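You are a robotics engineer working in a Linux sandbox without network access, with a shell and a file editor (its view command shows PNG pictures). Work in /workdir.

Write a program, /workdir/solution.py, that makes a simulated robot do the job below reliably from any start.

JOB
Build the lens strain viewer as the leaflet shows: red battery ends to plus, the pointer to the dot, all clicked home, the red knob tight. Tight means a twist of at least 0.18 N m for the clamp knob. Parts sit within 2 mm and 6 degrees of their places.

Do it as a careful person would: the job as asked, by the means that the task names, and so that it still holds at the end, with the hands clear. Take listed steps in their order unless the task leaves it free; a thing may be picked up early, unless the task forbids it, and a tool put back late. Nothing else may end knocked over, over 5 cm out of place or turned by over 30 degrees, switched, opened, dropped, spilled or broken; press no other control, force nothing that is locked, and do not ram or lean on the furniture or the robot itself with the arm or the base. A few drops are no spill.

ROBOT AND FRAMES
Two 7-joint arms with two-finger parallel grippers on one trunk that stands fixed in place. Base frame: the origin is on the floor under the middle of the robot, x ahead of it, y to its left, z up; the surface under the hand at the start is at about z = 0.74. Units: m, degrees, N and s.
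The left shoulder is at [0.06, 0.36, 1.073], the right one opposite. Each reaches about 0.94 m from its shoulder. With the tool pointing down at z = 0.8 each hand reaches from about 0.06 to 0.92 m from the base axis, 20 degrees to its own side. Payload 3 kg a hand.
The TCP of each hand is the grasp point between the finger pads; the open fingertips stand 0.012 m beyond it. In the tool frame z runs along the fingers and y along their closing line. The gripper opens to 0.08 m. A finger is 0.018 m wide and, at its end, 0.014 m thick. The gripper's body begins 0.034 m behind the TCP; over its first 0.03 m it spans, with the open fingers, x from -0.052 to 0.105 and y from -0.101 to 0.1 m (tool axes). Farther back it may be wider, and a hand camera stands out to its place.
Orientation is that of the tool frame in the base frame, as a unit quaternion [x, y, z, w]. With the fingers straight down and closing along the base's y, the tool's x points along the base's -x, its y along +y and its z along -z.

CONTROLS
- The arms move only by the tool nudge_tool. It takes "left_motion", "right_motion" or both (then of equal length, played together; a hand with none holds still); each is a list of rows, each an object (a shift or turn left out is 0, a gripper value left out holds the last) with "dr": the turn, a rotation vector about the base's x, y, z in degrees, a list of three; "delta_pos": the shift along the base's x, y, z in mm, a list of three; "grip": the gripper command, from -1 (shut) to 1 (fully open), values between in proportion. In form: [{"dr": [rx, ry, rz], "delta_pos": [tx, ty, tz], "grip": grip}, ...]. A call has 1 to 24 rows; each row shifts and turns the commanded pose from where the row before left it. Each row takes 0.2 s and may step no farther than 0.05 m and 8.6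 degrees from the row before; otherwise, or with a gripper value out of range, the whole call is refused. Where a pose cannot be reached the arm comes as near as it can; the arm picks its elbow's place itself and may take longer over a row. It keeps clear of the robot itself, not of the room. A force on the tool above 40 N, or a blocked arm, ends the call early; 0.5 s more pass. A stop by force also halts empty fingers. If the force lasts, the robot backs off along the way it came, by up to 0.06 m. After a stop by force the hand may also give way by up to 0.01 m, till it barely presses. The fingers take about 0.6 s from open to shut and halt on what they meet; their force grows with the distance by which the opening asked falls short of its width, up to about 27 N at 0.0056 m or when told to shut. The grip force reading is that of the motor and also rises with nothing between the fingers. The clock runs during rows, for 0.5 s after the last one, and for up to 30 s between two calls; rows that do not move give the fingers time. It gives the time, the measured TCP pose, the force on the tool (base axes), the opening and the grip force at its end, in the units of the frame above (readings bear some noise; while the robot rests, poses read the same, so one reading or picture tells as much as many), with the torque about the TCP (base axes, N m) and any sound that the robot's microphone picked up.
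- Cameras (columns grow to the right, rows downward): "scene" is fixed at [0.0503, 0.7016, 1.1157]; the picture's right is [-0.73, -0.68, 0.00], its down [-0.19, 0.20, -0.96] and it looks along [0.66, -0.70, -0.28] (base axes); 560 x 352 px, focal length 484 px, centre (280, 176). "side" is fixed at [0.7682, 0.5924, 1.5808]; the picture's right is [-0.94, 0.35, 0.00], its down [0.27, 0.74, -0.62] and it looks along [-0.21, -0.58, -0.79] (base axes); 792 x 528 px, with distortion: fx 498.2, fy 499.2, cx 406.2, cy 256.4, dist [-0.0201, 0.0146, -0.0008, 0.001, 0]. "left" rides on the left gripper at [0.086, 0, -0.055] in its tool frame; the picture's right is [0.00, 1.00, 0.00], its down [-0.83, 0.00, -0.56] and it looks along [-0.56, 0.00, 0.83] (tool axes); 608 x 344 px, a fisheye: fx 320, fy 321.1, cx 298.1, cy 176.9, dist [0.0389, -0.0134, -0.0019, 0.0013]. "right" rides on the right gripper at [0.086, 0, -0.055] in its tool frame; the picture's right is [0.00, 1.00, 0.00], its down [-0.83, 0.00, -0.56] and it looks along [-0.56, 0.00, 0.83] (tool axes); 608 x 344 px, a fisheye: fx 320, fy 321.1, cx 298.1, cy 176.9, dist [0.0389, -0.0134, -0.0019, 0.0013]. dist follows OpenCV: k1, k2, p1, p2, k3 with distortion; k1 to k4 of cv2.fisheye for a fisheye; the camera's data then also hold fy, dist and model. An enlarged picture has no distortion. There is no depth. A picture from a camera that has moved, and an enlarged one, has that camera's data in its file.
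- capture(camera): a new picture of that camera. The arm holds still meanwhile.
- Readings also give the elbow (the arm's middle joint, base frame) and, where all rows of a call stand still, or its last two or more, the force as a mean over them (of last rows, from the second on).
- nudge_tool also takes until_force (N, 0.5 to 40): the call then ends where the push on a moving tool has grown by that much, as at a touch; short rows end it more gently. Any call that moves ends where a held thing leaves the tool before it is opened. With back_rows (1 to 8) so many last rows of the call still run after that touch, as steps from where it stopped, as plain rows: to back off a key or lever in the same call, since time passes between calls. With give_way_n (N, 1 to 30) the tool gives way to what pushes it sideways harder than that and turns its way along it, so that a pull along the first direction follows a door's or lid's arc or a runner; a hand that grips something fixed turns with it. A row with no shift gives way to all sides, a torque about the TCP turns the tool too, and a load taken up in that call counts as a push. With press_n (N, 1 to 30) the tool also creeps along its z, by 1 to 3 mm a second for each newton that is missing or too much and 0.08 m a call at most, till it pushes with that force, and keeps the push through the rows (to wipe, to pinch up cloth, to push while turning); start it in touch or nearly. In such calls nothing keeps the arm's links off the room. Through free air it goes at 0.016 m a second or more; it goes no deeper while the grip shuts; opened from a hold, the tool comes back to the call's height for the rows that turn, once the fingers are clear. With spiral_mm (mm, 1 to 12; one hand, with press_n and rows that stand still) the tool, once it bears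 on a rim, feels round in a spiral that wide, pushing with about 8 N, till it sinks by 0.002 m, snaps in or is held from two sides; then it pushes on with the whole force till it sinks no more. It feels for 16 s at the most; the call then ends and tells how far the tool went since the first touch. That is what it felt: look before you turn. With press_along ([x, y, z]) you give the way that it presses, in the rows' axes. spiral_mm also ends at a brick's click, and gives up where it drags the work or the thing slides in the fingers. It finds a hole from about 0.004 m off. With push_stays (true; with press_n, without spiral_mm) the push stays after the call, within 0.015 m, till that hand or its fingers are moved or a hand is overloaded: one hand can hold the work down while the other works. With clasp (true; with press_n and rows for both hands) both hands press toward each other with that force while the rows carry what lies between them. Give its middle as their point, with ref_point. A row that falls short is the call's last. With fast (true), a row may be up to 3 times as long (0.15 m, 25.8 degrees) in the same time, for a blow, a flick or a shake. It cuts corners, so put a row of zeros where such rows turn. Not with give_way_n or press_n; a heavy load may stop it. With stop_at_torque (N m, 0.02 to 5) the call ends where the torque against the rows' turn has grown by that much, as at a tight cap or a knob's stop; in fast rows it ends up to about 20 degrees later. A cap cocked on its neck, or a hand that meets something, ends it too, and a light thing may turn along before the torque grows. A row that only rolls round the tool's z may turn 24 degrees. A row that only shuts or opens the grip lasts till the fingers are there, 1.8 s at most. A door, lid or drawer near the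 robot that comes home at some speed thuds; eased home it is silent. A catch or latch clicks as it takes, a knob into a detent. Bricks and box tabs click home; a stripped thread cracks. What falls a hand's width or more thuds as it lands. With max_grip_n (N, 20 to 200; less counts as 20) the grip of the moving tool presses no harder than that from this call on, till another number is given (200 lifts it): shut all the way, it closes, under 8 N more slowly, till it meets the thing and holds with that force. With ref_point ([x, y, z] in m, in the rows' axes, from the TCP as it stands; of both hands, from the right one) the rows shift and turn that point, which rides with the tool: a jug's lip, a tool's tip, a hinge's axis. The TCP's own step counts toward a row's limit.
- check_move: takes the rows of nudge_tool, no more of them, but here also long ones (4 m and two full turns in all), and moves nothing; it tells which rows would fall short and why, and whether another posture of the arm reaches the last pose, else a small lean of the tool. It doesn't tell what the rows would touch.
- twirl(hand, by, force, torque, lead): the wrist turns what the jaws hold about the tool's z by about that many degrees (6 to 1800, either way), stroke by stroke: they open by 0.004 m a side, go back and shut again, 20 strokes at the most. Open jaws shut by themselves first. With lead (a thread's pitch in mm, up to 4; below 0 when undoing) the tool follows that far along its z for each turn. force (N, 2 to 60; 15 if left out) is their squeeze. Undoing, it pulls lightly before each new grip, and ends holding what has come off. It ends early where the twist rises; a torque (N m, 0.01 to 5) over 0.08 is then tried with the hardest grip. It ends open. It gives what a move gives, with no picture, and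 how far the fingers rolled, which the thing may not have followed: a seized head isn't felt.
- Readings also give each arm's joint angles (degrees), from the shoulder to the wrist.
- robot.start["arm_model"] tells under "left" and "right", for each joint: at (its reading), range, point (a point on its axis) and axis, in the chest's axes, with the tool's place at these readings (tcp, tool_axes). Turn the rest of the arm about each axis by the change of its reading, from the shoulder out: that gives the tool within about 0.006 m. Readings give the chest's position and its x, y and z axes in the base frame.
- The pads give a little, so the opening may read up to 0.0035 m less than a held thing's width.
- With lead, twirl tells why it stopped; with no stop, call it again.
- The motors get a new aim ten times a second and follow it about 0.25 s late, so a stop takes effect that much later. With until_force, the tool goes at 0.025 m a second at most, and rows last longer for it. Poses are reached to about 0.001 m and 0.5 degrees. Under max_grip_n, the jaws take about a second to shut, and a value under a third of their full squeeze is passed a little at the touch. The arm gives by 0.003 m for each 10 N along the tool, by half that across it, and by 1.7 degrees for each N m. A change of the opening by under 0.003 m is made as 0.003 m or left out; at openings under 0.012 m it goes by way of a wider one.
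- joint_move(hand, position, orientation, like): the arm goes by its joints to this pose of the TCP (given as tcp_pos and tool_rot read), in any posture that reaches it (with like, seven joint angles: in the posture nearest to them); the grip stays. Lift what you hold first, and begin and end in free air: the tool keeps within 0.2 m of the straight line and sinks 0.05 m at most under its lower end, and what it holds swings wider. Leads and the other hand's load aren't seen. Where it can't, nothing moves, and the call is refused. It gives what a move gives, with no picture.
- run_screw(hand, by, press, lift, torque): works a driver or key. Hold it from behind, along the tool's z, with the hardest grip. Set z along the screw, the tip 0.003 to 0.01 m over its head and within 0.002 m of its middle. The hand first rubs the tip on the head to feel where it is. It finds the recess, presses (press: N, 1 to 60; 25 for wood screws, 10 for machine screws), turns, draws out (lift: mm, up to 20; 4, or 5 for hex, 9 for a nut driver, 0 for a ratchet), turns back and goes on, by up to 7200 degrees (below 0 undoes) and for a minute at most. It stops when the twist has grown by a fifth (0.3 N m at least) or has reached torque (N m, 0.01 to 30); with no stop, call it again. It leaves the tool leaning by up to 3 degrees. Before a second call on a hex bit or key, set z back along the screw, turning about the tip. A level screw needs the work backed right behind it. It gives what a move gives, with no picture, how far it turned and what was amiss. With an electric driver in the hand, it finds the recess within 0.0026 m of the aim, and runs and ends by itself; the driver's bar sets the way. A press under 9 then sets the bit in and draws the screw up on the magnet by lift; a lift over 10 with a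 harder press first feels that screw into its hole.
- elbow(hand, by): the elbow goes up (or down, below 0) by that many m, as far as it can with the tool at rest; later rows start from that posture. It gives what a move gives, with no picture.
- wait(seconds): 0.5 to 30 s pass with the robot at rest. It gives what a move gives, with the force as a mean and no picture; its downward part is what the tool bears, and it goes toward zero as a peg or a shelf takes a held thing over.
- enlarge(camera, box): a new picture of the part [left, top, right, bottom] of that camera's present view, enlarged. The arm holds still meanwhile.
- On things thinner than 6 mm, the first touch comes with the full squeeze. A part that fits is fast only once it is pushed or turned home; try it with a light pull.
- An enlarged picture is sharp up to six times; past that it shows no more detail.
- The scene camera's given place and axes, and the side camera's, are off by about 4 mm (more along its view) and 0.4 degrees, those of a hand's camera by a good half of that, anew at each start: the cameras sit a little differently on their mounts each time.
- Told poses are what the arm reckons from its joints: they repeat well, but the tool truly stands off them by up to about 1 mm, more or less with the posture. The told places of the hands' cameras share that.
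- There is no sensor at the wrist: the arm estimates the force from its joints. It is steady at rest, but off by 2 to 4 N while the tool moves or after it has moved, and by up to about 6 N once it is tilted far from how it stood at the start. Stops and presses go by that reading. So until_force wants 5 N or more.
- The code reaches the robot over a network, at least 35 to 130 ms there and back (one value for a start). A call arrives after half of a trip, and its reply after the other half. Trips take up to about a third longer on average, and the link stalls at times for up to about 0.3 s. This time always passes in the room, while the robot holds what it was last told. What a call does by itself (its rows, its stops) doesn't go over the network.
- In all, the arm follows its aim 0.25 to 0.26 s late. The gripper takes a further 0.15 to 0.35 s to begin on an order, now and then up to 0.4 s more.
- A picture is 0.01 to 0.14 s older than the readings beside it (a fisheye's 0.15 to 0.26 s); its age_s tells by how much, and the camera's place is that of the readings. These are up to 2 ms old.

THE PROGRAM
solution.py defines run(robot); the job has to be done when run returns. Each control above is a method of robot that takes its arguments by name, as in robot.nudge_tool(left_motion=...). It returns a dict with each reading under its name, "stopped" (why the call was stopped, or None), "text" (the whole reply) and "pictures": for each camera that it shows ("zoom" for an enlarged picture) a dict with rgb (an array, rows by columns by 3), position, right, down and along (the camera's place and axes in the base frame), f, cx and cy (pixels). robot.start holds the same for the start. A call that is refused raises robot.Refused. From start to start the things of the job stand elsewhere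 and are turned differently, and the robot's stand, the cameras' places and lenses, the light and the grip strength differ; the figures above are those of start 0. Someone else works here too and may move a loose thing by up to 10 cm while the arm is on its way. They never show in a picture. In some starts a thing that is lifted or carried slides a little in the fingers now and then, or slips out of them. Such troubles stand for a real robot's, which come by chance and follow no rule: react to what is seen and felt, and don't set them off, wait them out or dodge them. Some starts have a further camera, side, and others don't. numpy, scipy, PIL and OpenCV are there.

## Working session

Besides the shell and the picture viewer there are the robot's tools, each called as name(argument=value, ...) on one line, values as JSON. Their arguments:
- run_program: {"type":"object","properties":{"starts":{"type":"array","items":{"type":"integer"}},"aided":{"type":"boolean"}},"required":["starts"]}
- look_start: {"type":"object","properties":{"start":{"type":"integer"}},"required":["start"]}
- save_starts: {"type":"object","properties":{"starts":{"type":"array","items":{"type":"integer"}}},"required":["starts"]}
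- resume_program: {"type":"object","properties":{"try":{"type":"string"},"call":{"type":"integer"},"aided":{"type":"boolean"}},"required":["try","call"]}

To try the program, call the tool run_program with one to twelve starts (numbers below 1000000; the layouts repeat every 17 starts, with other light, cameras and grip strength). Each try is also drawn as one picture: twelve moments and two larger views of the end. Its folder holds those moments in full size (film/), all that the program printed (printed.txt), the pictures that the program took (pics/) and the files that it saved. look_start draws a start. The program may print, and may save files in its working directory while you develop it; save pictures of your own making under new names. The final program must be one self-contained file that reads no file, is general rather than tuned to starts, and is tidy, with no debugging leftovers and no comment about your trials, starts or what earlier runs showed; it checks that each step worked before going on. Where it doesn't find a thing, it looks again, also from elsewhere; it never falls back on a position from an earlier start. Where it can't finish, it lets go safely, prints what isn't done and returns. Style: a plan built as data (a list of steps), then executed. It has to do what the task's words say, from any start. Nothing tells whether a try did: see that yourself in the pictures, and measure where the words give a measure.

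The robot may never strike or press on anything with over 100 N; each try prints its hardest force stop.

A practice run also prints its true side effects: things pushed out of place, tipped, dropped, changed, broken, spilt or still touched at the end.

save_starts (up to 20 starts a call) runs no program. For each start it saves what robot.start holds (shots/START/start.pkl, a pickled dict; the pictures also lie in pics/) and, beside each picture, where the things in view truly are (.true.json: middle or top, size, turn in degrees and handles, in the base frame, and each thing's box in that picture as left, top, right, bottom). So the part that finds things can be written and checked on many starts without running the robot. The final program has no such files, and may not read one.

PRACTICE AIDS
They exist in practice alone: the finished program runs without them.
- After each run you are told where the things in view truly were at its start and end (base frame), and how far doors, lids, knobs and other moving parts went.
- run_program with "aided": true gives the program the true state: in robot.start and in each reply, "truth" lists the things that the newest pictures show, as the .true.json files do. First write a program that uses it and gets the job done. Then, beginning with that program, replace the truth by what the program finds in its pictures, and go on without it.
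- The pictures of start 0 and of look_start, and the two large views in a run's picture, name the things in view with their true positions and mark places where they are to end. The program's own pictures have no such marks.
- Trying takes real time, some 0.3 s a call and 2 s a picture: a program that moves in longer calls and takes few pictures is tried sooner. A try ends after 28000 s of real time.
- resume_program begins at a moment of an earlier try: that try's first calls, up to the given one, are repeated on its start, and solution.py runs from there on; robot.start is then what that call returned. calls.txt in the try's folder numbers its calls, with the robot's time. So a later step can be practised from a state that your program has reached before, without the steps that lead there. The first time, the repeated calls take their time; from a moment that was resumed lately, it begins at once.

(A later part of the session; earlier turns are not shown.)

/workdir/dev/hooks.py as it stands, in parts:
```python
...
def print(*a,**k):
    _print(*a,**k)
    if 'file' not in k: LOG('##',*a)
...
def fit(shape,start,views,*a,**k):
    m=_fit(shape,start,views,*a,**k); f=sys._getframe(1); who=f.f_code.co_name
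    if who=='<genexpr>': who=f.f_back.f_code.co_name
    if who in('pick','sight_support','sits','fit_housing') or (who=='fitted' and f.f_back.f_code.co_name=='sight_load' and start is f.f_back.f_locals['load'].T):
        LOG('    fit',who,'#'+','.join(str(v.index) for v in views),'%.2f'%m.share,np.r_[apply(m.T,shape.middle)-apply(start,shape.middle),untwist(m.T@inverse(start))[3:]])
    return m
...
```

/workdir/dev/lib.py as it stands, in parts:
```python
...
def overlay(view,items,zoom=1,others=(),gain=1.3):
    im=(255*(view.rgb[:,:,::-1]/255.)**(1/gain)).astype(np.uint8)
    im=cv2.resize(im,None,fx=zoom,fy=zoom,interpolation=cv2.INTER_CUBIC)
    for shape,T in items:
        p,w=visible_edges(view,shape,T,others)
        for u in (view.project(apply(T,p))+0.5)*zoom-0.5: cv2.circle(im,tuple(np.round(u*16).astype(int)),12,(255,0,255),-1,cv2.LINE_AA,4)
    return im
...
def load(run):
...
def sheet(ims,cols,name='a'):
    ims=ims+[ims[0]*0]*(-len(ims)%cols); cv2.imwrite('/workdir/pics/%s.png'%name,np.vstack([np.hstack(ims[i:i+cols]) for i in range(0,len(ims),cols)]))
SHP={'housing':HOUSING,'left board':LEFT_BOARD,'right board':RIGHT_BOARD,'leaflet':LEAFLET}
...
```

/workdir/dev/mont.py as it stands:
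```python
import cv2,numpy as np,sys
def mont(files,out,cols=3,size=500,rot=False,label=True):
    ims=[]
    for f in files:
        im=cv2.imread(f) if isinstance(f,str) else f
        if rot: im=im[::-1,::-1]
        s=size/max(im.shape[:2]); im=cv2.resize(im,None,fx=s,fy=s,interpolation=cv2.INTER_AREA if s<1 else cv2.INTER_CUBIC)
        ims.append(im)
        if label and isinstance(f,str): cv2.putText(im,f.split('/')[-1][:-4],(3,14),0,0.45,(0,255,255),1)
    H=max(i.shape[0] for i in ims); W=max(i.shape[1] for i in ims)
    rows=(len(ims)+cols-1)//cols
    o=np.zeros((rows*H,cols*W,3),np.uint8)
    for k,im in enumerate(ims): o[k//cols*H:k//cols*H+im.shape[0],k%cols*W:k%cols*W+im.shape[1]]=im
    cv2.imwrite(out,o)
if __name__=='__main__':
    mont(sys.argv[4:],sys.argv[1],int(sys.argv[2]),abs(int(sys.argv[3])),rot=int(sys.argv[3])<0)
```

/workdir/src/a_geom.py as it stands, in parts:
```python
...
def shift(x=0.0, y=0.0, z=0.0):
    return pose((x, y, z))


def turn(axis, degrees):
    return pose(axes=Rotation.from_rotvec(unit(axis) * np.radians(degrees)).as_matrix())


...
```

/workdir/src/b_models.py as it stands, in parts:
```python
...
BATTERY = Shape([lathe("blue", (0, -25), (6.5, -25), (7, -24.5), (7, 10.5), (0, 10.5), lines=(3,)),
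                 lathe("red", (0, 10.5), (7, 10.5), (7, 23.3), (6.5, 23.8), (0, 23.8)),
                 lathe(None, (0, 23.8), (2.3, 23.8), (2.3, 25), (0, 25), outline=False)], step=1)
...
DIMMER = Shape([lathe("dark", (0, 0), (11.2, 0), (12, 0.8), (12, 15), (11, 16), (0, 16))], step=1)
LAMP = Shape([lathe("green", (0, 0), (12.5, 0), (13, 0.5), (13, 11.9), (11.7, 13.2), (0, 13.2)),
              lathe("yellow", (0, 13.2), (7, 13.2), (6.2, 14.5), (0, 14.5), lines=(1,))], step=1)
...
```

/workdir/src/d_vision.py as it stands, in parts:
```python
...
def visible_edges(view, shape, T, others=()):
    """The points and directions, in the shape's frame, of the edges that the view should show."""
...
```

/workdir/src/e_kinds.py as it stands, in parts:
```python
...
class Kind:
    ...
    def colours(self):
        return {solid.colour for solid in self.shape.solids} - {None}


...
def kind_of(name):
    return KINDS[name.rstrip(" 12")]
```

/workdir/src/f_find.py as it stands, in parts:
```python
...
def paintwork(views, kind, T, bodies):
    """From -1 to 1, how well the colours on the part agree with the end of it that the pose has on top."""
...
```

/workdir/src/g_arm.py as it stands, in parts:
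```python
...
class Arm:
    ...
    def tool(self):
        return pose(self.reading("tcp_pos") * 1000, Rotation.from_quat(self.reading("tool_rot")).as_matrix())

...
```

```bash
cd /workdir && cat src/a_geom.py; cat dev/sub.py; python dev/sm.py 035 | cut -c1-200
```

```text
"""Builds the lens strain viewer with two arms and their hand cameras.

Lengths are in mm and angles in degrees. A pose is a 4 x 4 matrix in the base frame.
"""
from collections import namedtuple
from dataclasses import dataclass
from itertools import product

import cv2
import numpy as np
from scipy.optimize import least_squares
from scipy.spatial import KDTree
from scipy.spatial.transform import Rotation
from scipy.stats import theilslopes

X, Y, Z = np.eye(3)


# ---------------------------------------------------------------- poses

def unit(v):
    v = np.asarray(v, float)
    return v / (np.linalg.norm(v, axis=-1, keepdims=True) + 1e-12)


def pose(place=(0, 0, 0), axes=None):
    T = np.eye(4)
    T[:3, 3] = place
    if axes is not None:
        T[:3, :3] = axes
    return T


def shift(x=0.0, y=0.0, z=0.0):
    return pose((x, y, z))


def turn(axis, degrees):
    return pose(axes=Rotation.from_rotvec(unit(axis) * np.radians(degrees)).as_matrix())


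def twist(v):
    """The pose for a shift v[:3] and a rotation vector v[3:6] in degrees."""
    return pose(v[:3], Rotation.from_rotvec(v[3:6], degrees=True).as_matrix())


def untwist(T):
    return np.r_[T[:3, 3], Rotation.from_matrix(T[:3, :3]).as_rotvec(degrees=True)]


def inverse(T):
    return pose(-T[:3, :3].T @ T[:3, 3], T[:3, :3].T)


def apply(T, points):
    return np.asarray(points, float) @ T[:3, :3].T + T[:3, 3]


def frame(place, z, x=X):
    """The pose with the given z axis whose x axis lies nearest to x."""
    z = unit(z)
    x = np.asarray(x, float) - z * (z @ x)
    x = unit(x if np.linalg.norm(x) > 1e-6 else np.cross(z, Y if abs(z[1]) < 0.9 else X))
    return pose(place, np.c_[x, np.cross(z, x), z])


def angle(a, b):
    return np.degrees(np.arccos(np.clip(unit(a) @ unit(b), -1, 1)))


def heading(v):
    return np.degrees(np.arctan2(v[1], v[0]))


def wrap(degrees, period=360):
    return (degrees + period / 2) % period - period / 2


def apart(A, B):
    """The distance and the angle between two poses."""
    d = untwist(inverse(A) @ B)
    return np.linalg.norm(d[:3]), np.linalg.norm(d[3:])


def blend(A, B, share):
    """The pose that share of the way from A to B."""
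    axes = twist(untwist(inverse(A) @ B) * share)[:3, :3]
    return pose(A[:3, 3] + share * (B[:3, 3] - A[:3, 3]), A[:3, :3] @ axes)


# ---------------------------------------------------------------- shapes

class Solid:
    """A profile of (radius, z) points swept round an axis, or round a rectangle with the half sides `core`.

    The profile runs from the underside outward and up. `lines` numbers the points whose rings show
    as edges from any side; other rings count only where they bound the outline.
    """
    RIM = 16.0

    def __init__(self, profile, core=(0, 0), at=None, lines=(), outline=True, colour=None):
        self.profile, self.core = np.array(profile, float), np.array(core, float)
        self.at = np.eye(4) if at is None else at
        self.lines, self.outline, self.colour = lines, outline, colour
        self.back = inverse(self.at)
        self.grid = max(0.2, np.ptp(self.profile, axis=0).max() / 300)
        filled = self.profile.copy()
        filled[filled[:, 0] == 0, 0] = -self.core.min() - self.RIM - 1
        self.low = np.array([-self.core.min() - 1, filled[:, 1].min() - self.RIM])
        self.high = filled.max(0) + self.RIM
        inside = np.zeros(np.ceil((self.high - self.low) / self.grid).astype(int)[::-1] + 1, np.uint8)
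        cv2.fillPoly(inside, [np.round((filled - self.low) / self.grid).astype(np.int32)], 1)
        depth = cv2.distanceTransform(inside, cv2.DIST_L2, cv2.DIST_MASK_PRECISE)
        away = cv2.distanceTransform(1 - inside, cv2.DIST_L2, cv2.DIST_MASK_PRECISE)
        self.table = (away - np.maximum(depth - 1, 0)) * self.grid

    def distance(self, points):
        p = apply(self.back, points)
        u, v = np.abs(p[..., 0]) - self.core[0], np.abs(p[..., 1]) - self.core[1]
        r = np.hypot(np.maximum(u, 0), np.maximum(v, 0)) + np.minimum(np.maximum(u, v), 0)
        r0, z0 = np.minimum(r, self.high[0]), np.clip(p[..., 2], self.low[1], self.high[1])
        near = self.table[((z0 - self.low[1]) / self.grid + 0.5).astype(int),
                          ((r0 - self.low[0]) / self.grid + 0.5).astype(int)]
        return near + np.hypot(r - r0, p[..., 2] - z0)

    def ring(self, r, z, step):
        """Points round the solid at a profile point, with their outward directions."""
        count = 4 * max(1, int(round(np.pi * r / 2 / step)))
        a = (np.arange(count) + 0.5) * 2 * np.pi / count
        out = np.c_[np.cos(a), np.sin(a)]
        base, outs = [np.sign(out) * self.core], [out]
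        for k in (0, 1):
            n = int(round(2 * self.core[k] / step))
            along = ((np.arange(n) + 0.5) / max(n, 1) * 2 - 1) * self.core[k]
            for side in (-1, 1):
                base.append(np.outer(along, np.eye(2)[k]) + side * self.core[1 - k] * np.eye(2)[1 - k])
                outs.append(np.tile(side * np.eye(2)[1 - k], (n, 1)))
        out = np.concatenate(outs)
        return np.c_[np.concatenate(base) + r * out, np.full(len(out), z)], np.c_[out, np.zeros(len(out))]

    def surface(self, step):
        points = [self.profile[-1:]]
        for a, b in zip(self.profile[:-1], self.profile[1:]):
            points.append(np.linspace(a, b, int(np.ceil(np.linalg.norm(b - a) / step)), endpoint=False))
        return apply(self.at, np.concatenate([self.ring(r, z, step)[0] for r, z in np.concatenate(points)]))

    def pieces(self):
        """Point sets whose convex hulls together cover the solid."""
        rising = [(a, b) for a, b in zip(self.profile[:-1], self.profile[1:]) if b[1] - a[1] > 0.5]
        a = (np.arange(20) + 0.5) * np.pi / 10
        out = np.c_[np.cos(a), np.sin(a)]
        rings = [[np.c_[np.sign(out) * self.core + r * out, np.full(20, z)] for r, z in ends] for ends in rising]
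        return [apply(self.at, np.concatenate(pair)) for pair in rings]

    def edges(self, eye, step):
        """Points and directions of the edges that would show to an eye if nothing were in the way."""
        eye = apply(self.back, eye)
        run = np.diff(self.profile, axis=0)
        normal = unit(np.c_[run[:, 1], -run[:, 0]])
        points, ways = [np.zeros((0, 3))], [np.zeros((0, 3))]
        for k, (r, z) in enumerate(self.profile[1:-1], 1):
            convex = run[k - 1, 0] * run[k, 1] > run[k - 1, 1] * run[k, 0]
            if k not in self.lines and not (convex and self.outline):
                continue
            p, out = self.ring(r, z, step)
            front = [((eye - p) * (n[0] * out + n[1] * Z)).sum(1) > 0 for n in normal[k - 1:k + 1]]
            keep = front[0] | front[1] if k in self.lines else front[0] != front[1]
            points.append(p[keep])
            ways.append(np.cross(Z, out[keep]))
        corners = {(a * self.core[0], b * self.core[1]) for a in (-1, 1) for b in (-1, 1)}
        for (r, z), d, n in zip(self.profile, run, normal):
            count = int(np.linalg.norm(d) / step + 0.3)
            if n[0] < 0.2 or count == 0 or not self.outline:
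                continue
            for corner in map(np.array, corners):
                e = eye[:2] - corner
                cosine = (r - n[1] * (eye[2] - z) / n[0]) / (np.linalg.norm(e) + 1e-9)
                for side in (-1, 1) if abs(cosine) < 1 else ():
                    a = np.arctan2(e[1], e[0]) + side * np.arccos(cosine)
                    out = np.array([np.cos(a), np.sin(a)])
                    if (out * corner >= 0).all():
                        way = np.r_[d[0] * out, d[1]]
                        points.append(np.r_[corner + r * out, z] + np.outer((np.arange(count) + 0.5) / count, way))
                        ways.append(np.tile(unit(way), (count, 1)))
        return apply(self.at, np.concatenate(points)), np.concatenate(ways) @ self.at[:3, :3].T


def block(half_x, half_y, low, high, at=None, round_by=0.2, **more):
    return Solid([(0, low), (round_by, low), (round_by, high), (0, high)],
                 (half_x - round_by, half_y - round_by), at, **more)


class Shape:
    """Solids, less the hollows `cuts`, with the closed outlines `marks` drawn on them."""

    def __init__(self, solids, cuts=(), marks=(), step=1.5):
        self.solids, self.cuts, self.step = solids, cuts, step
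        self.points = np.concatenate([s.surface(2 * step) for s in solids])
        self.middle = (self.points.min(0) + self.points.max(0)) / 2
        self.reach = np.linalg.norm(self.points - self.middle, axis=1).max()
        self.pieces = [(s.colour, piece) for s in solids for piece in s.pieces()]
        points, ways = [np.zeros((0, 3))], [np.zeros((0, 3))]
        for corners in marks:
            for a, b in zip(corners, np.roll(corners, -1, 0)):
                count = max(1, int(np.linalg.norm(b - a) / min(step, 1.5)))
                points.append(a + np.outer((np.arange(count) + 0.5) / count, b - a))
                ways.append(np.tile(unit(b - a), (count, 1)))
        self.marks = np.concatenate(points), np.concatenate(ways)

    def distance(self, points):
        d = np.min([s.distance(points) for s in self.solids], 0)
        for cut in self.cuts:
            d = np.maximum(d, -cut.distance(points))
        return d

    def edges(self, eye):
        found = [s.edges(eye, self.step) for s in self.solids] + [self.marks]
        return np.concatenate([f[0] for f in found]), np.concatenate([f[1] for f in found])


def clearance(points, bodies, limit=50.0):
    """How far each point is from the nearest of the (shape, pose) bodies, up to the limit."""
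    d = np.full(points.shape[:-1], float(limit))
    for shape, T in bodies:
        near = ((points - apply(T, shape.middle)) ** 2).sum(-1) < (shape.reach + limit) ** 2
        if near.any():
            d[near] = np.minimum(d[near], shape.distance(apply(inverse(T), points[near])))
    return d


def in_sight(points, eye, bodies, margin=-0.25):
    """Which points no body hides from the eye."""
    steps = np.r_[0.6, 1.2, 2, 3, 4.5, np.arange(6, 36, 2.0), np.arange(36, 180, 5.0)]
    steps = steps[steps < np.linalg.norm(eye - points, axis=1).min(initial=999) - 40]
    rays = points[:, None] + steps[:, None] * unit(eye - points)[:, None]
    return clearance(rays, bodies, 5).min(1, initial=5) > margin


def mark(corners, x, y, z):
    return np.c_[np.array(corners, float), np.zeros(len(corners))] + (x, y, z)


def bar(half_x, half_y):
    return [(-half_x, -half_y), (half_x, -half_y), (half_x, half_y), (-half_x, half_y)]


def cross(arm, half):
    quarter = np.array([(arm, -half), (arm, half), (half, half)])
    return np.concatenate([quarter @ turn(Z, a)[:2, :2].T for a in (0, 90, 180, 270)])


def disc(radius):
    a = np.linspace(0, 2 * np.pi, 16, endpoint=False)
    return radius * np.c_[np.cos(a), np.sin(a)]

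def sub(p,a,b):
    p='/workdir/'+p; s=open(p).read(); assert s.count(a)==1,(p,s.count(a),a); open(p,'w').write(s.replace(a,b))
035_start68 built 12 real  1270
  125 battery| lower False height 9.7 off [0.6 0.2]
  157 cover| inspect cover None 2s MISSING
  251 lamp| choose Moving right 8s price 152 play 18 tilt 30>42 goal [ 717. -267. 768.] tilt 108
  278 lamp| inspect lamp #56,57 1s at [ 712. -268. 764.] tilt 91 yaw -43 | err [-4.2 -4.2 -0.6] true tilt 90 yaw -43
  278 lamp| choose Moving right 4s price 44 play 18 tilt 43>36 goal [ 713. -272. 755.] tilt 12
  309 lamp| choose Moving right 9s price 138 play 18 tilt 48>36 goal [ 717. -277. 766.] tilt 96
  335 lamp| choose Moving right 4s price 47 play 18 tilt 43>36 goal [ 713. -272. 755.] tilt 12
  566 clamp k| choose Moving right 1s price 11 play 18 tilt 7>30 goal [ 632. -212. 752.] tilt 0
  626 clamp k| fit sits #113 0.99 [-2.3 1.8 -1.2 -1.2 -0.3 -0. ]
  626 clamp k| confirmed at [709. 73. 890.] tilt 0 yaw 0 | err [ 2.1 -1.2 -0.5] true tilt 0 yaw 52
  647 yellow | ! joint_move ['stopped (right hand): the held thing left the tool; the commanded pose is now the measured one']
  647 yellow | ## yellow ring: the right arm was stopped: stopped (right hand): the held thing left the tool; the commanded pose is now the measured one
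  697 eyepiec| choose Moving right 1s price 45 play 18 tilt 16>48 goal [ 712. -336. 757.] tilt 18
035_start71 built 1 real  883
  63 battery| choose Freeing left 13s price 19 play 18 tilt 0>0 goal [680. 459. 747.] tilt 90
  69 battery| fit pick #18 0.00 [ 0. 0. 0. -0. -0. 0.]
  69 battery| ## battery 1: it is no longer where it was
  78 battery| inspect battery 1 None 1s MISSING
  95 battery| choose Freeing left 20s price 28 play 18 tilt 0>0 goal [680. 459. 747.] tilt 90
  110 battery| fit fitted #27 0.23 [-0.3 0. -0.5 -0. 0.1 0. ]
  170 battery| choose Freeing left 20s price 21 play 18 tilt 0>0 goal [660. 459. 748.] tilt 92
  176 battery| fit pick #37 0.00 [0. 0. 0. 0. 0. 0.]
  176 battery| ## battery 2: it is no longer where it was
  185 battery| choose Freeing left 24s price 51 play 18 tilt 0>0 goal [660. 459. 747.] tilt 90
  191 battery| fit pick #40 0.00 [0. 0. 0. 0. 0. 0.]
  191 battery| ## battery 2: it is no longer where it was
  200 battery| choose Freeing left 23s price 81 play 18 tilt 0>0 goal [660. 459. 747.] tilt 91
  206 battery| fit pick #43 0.00 [0. 0. 0. 0. 0. 0.]
  206 battery| ## battery 2: it is no longer where it was
  215 battery| choose Freeing left 23s price 112 play 18 tilt 0>0 goal [660. 459. 747.] tilt 91
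  221 battery| fit pick #46 0.00 [0. 0. 0. 0. 0. 0.]
  221 battery| ## battery 2: it is no longer where it was
  230 battery| choose Freeing left 24s price 141 play 18 tilt 0>0 goal [660. 459. 747.] tilt 91
  236 battery| fit pick #49 0.00 [0. 0. 0. 0. 0. 0.]
  236 battery| ## battery 2: it is no longer where it was
  245 battery| choose Freeing left 27s price 171 play 18 tilt 0>0 goal [660. 459. 747.] tilt 91
  251 battery| fit pick #52 0.00 [0. 0. 0. 0. 0. 0.]
  251 battery| ## battery 2: it is no longer where it was
  260 battery| choose Freeing left 25s price 201 play 18 tilt 0>0 goal [660. 459. 747.] tilt 91
  266 battery| fit pick #55 0.00 [0. 0. 0. 0. 0. 0.]
  266 battery| ## battery 2: it is no longer where it was
  275 battery| choose Freeing left 27s price 232 play 18 tilt 0>0 goal [660. 459. 747.] tilt 90
  281 battery| fit pick #58 0.00 [0. 0. 0. 0. 0. 0.]
  281 battery| ## battery 2: it is no longer where it was
  282 battery| ## Not done: battery 2, cover, dimmer knob, lamp, diffuser cup, teal ring, column, filter arm, clamp knob, yellow ring, eyepiece
035_start76 built 12 real  1906
  89 battery| lower False height 7.8 off [0.1 0.6]
  94 battery| fit fitted #23 0.76 [ 0.5 -0. -0.3 0. -8.9 0.2]
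  121 battery| push False steps 14 moved
  122 battery| fit fitted #26 0.37 [-0.2 -0. -0.4 -0. -0.7 -0. ]
  123 battery| ! nudge_tool ['stopped in row 1 (left hand): the force on the tool passed its limit at 40 N (the readings are from after the stop); the commanded pose is now the measured one']
  146 battery| push False steps 16 moved
  147 battery| ## battery 1: pressed in fully, but no click was heard
  148 battery| fit sits #27 0.25 [-0.3 -0.4 0.5 -0. -0. -0.8]
  155 battery| fit fit_housing #28,29 0.90 [-3.4 -3.6 0. -0. 0. -0.1]
  155 battery| fit sits #28,29 0.31 [ 0.7 0.4 1.2 0.3 -0. -0. ]
  155 battery| ## battery 1: it does not sit in its seat
  165 battery| inspect battery 1 None 1s MISSING
  174 battery| spot battery 1 [20, 48, 75] #32.. 0s MISSING
  214 battery| spot battery 2 [20] #35.. 6s MISSING
  214 battery| spot battery 2 [48, 75] #35.. 11s MISSING
  226 battery| fit pick #49 0.03 [ 0. -0.1 0.1 -0. -0.1 -0.1]
  226 battery| ## battery 1: it is no longer where it was
  359 battery| push False steps 15 moved
  467 lamp| choose Moving right 12s price 159 play 18 tilt 36>36 goal [ 597. -197. 768.] tilt 108
  502 lamp| inspect lamp #95,96 1s at [ 601. -196. 764.] tilt 90 yaw -44 | err [ 4.1 4.5 -0.6] true tilt 90 yaw 136
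  502 lamp| choose Moving right 5s price 48 play 18 tilt 48>36 goal [ 663. -292. 753.] tilt 6
  537 lamp| choose Moving right 11s price 146 play 18 tilt 36>42 goal [ 657. -287. 767.] tilt 102
  571 lamp| choose Moving right 3s price 36 play 18 tilt 48>36 goal [ 663. -292. 753.] tilt 6
  823 clamp k| fit fitted #146 0.87 [ 0.9 0. 2.9 0. 2.2 -0. ]
  831 clamp k| lower False height 14.6 off [ 0. -0.4]
035_start77 built 12 real  1278
  75 battery| ! nudge_tool ['stopped in row 2 (left hand): the held thing left the tool; the commanded pose is now the measured one']
  75 battery| ## battery 1: the left arm was stopped: stopped in row 2 (left hand): the held thing left the tool; the commanded pose is now the measured one
  115 battery| lower False height 15.6 off [ 0.2 -0.3]
  291 lamp| lower False height 7.0 off [-0.6 0.4]
  314 lamp| push False steps 9 moved
  344 lamp| fit sits #66 1.00 [-0.7 -2.6 1. 0.7 0.3 -0. ]
  344 lamp| confirmed at [609. 5. 789.] tilt 0 yaw -0 | err [ 1.1 2.2 -2.3] true tilt 1 yaw 88
  366 diffuse| fit fitted #71 0.54 [ 1.8 0. 1.6 0. -2.7 0. ]
035_start78 built 3 real  715
  52 | spot dimmer knob [20] #0.. 2s at [ 374. -442. 758.] tilt 116 yaw -1 | err [-111.4 61.9 -1.7] true tilt 0 yaw 60
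  128 battery| lower False height 9.9 off [ 0. -0.4]
  142 battery| lower False height 8.6 off [0.2 0.4]
  152 battery| lower False height 8.0 off [0.1 0.2]
  230 dimmer | inspect dimmer knob #46,47,48 4s at [ 375. -439. 760.] tilt 125 yaw -33 | err [-109.7 65.5 0.2] true tilt 0 yaw 60
  230 dimmer | ## dimmer knob: no hand can get at it
  237 dimmer | inspect dimmer knob #49,50 0s at [ 376. -438. 760.] tilt 126 yaw -33 | err [-109.4 65.5 0.4] true tilt 0 yaw 60
  237 dimmer | ## dimmer knob: no hand can get at it
  244 dimmer | inspect dimmer knob #51,52 0s at [ 375. -438. 760.] tilt 126 yaw -33 | err [-109.8 65.8 0.1] true tilt 0 yaw 60
  244 dimmer | ## dimmer knob: no hand can get at it
  251 dimmer | inspect dimmer knob #53,54 0s at [ 375. -438. 760.] tilt 127 yaw -33 | err [-109.9 66. -0.3] true tilt 0 yaw 60
  251 dimmer | ## dimmer knob: no hand can get at it
  258 dimmer | inspect dimmer knob #55,56 0s at [ 375. -439. 760.] tilt 126 yaw -33 | err [-110. 65.4 -0.1] true tilt 0 yaw 60
  258 dimmer | ## dimmer knob: no hand can get at it
  265 dimmer | inspect dimmer knob #57,58 0s at [ 376. -439. 761.] tilt 125 yaw -32 | err [-109.5 65. 0.6] true tilt 0 yaw 60
  265 dimmer | ## dimmer knob: no hand can get at it
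  272 dimmer | inspect dimmer knob #59,60 0s at [ 376. -438. 760.] tilt 126 yaw -32 | err [-109.5 65.8 0.2] true tilt 0 yaw 60
  272 dimmer | ## dimmer knob: no hand can get at it
  279 dimmer | inspect dimmer knob #61,62 0s at [ 376. -439. 761.] tilt 125 yaw -32 | err [-108.9 65.1 0.7] true tilt 0 yaw 60
  279 dimmer | ## dimmer knob: no hand can get at it
  280 dimmer | ## Not done: dimmer knob, lamp, diffuser cup, teal ring, column, filter arm, clamp knob, yellow ring, eyepiece
035_start79 built 12 real  1169
  122 battery| lower False height 10.5 off [ 0.5 -0.2]
  192 dimmer | choose Moving right 4s price 74 play 18 tilt 0>0 goal [ 601. -283. 764.] tilt 90
  223 dimmer | choose Moving right 3s price 35 play 18 tilt 48>36 goal [ 601. -292. 753.] tilt 6
  342 lamp| confirmed at [659. 6. 789.] tilt 0 yaw -0 | err [ 0.4 0.8 -2.5] true tilt 0 yaw -90
035_start80 built 12 real  1192
  104 battery| choose Freeing left 15s price 9 play 18 tilt 0>0 goal [730. 399. 748.] tilt 88
  160 battery| lower False height 10.3 off [ 0.1 -0.2]
035_start84 built 12 real  1299
  52 | spot lamp [20] #0.. 3s at [ 758. -265. 752.] tilt 91 yaw 47 | err [ 4.3 5. -1.4] true tilt 90 yaw -52
  131 battery| lower False height 9.7 off [-0.1 -0.9]
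  202 dimmer | choose Building right 2s price 91 play 5 tilt 26>24 goal [661. -61. 778.] tilt 0
  247 lamp| choose Moving right 4s price 70 play 18 tilt 0>0 goal [ 655. -277. 765.] tilt 90
  274 lamp| choose Moving right 3s price 34 play 18 tilt 48>36 goal [ 661. -271. 753.] tilt 6
  323 lamp| ## lamp: joint_move was refused: it found no way there; nothing moved
  345 lamp| inspect lamp #60,61 1s at [ 601. -210. 767.] tilt 148 yaw -135 | err [2.8 2.7 4.7] true tilt 32 yaw -44
  345 lamp| choose Moving right 1s price 75 play 18 tilt 16>42 goal [ 641. -244. 765.] tilt 90
  373 lamp| choose Moving right 3s price 36 play 18 tilt 48>36 goal [ 641. -251. 753.] tilt 6
  590 clamp k| choose Moving right 0s price 12 play 18 tilt 39>18 goal [ 601. -211. 752.] tilt 0
```

```bash
cd /workdir && cat > dev/t.py <<'E'
from lib import *
V=load('035_start71')
ims=[]
for k in (18,37,40,49):
    v=V[k]; n='battery 1' if k==18 else 'battery 2'
    T=v.things[n]; others=[(SHP.get(m) or kind_of(m).shape,P) for m,P in v.things.items() if m!=n]
    print(k,len(visible_edges(v,BATTERY,T,others)[0]),len(visible_edges(v,BATTERY,T,[])[0]), T[:3,3], v.eye, v.tool[:3,3])
    ims.append(cv2.resize(overlay(v,[(BATTERY,T)]),(400,400)))
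V=load('035_start78')
for k in (46,47,48,49):
    v=V[k]; ims.append(cv2.resize(overlay(v,[(DIMMER,V[50].things['dimmer knob'])]),(400,400)))
sheet(ims,4)
E
cd dev && python t.py
```

```text
18 175 175 [680.34 227.74 747.42] [593.51 199.26 846.2 ] [677.2 226.8 795.1]
37 0 168 [542.5  158.93 747.43] [542.93  70.9  846.54] [542.7 159.1 795.6]
40 0 168 [542.48 158.87 747.31] [543.37  71.18 846.47] [543.1 159.3 795.4]
49 0 168 [542.4  158.92 747.2 ] [543.35  71.22 846.74] [542.8 159.3 795.6]
```

View /workdir/pics/a.png

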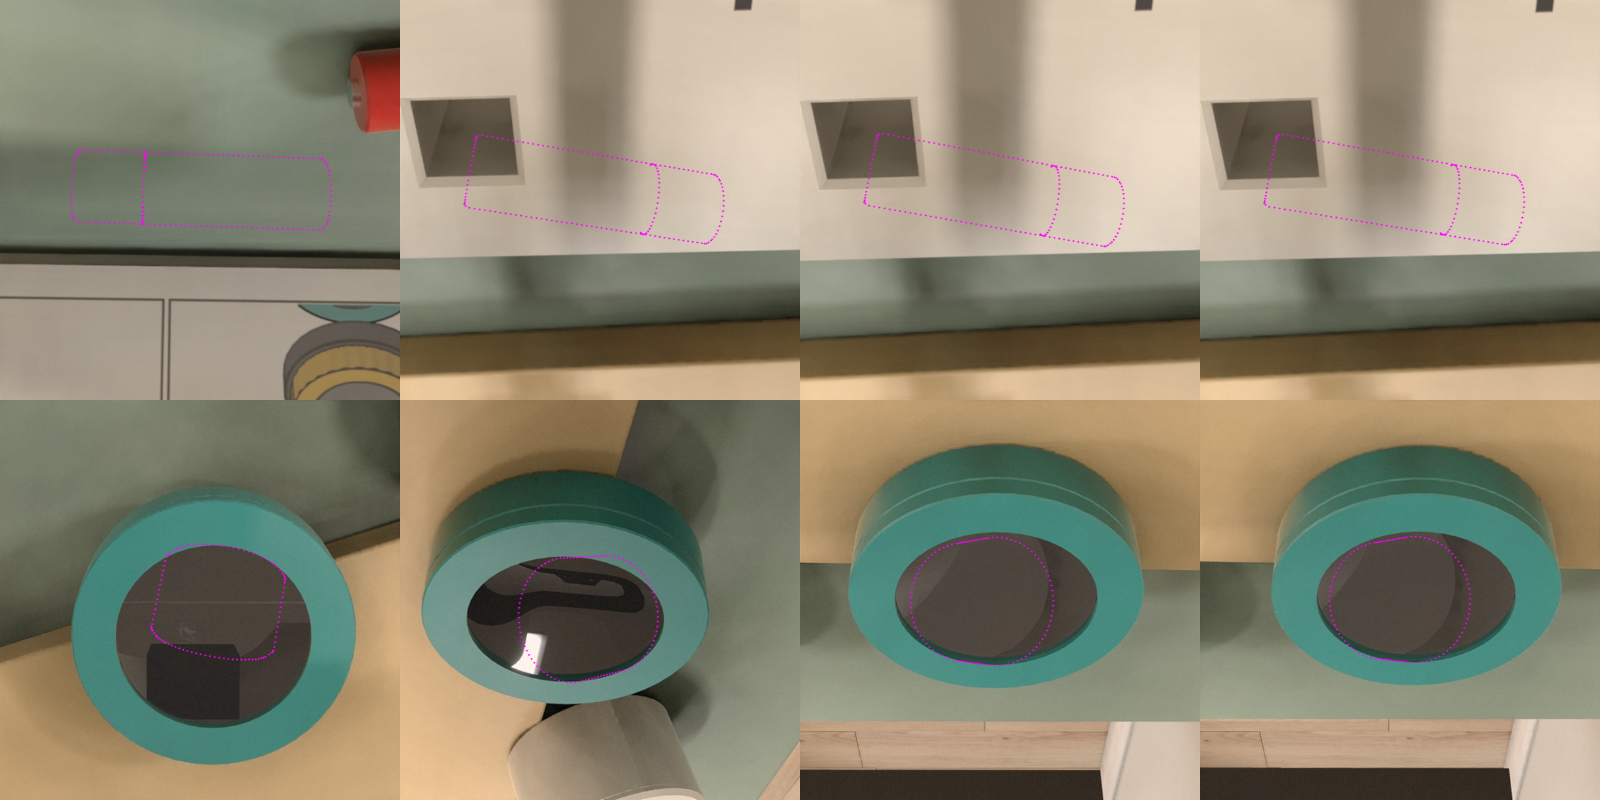

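```bash
cd /workdir && cat > dev/t.py <<'E'
from lib import *
ims=[]
for run,ks in (('035_start68',(56,57)),('035_start76',(95,96)),('035_start84',(60,61))):
    V=load(run); T=V[ks[-1]+1].things['lamp']; vs=[V[k] for k in ks]
    others=[(SHP.get(m) or kind_of(m).shape,P) for m,P in vs[0].things.items() if m!='lamp']
    kind=kind_of('lamp')
    over = shift(*kind.shape.middle) @ turn(Y, 180) @ shift(*-kind.shape.middle)
    for S in (T,T@over):
        m=fit(LAMP,S,vs,(4,2.5,1.5,.8,.5),(6,6,6,12,12,12),others=others)
        print(run,m.share,m.surplus,paintwork(vs,kind,m.T,others),m.T[:3,2])
    for v in vs:
        ims.append(cv2.resize(overlay(v,[(LAMP,T)]),(400,400)))
        c=v.colours(); ims.append(cv2.resize((255*np.dstack([c['dark'],c['green'],c['yellow']])).astype(np.uint8),(400,400)))
sheet(ims,4)
E
cd dev && python t.py
```

```text
035_start68 0.877473 193.26617 -0.4545895867049694 [ 0.68  0.74 -0.02]
035_start68 1.0 253.0 0.45837362855672836 [-0.68 -0.73  0.  ]
035_start76 0.8643011 186.52216 -0.4676734663080424 [-0.7  -0.71 -0.01]
035_start76 0.9865901 248.16095 0.35070575773715973 [ 0.7   0.72 -0.  ]
035_start84 0.90173686 241.84558 0.006481109559535981 [-0.37 -0.37 -0.85]
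035_start84 0.9879486 240.07071 -0.13274738565087318 [0.37 0.38 0.85]
```

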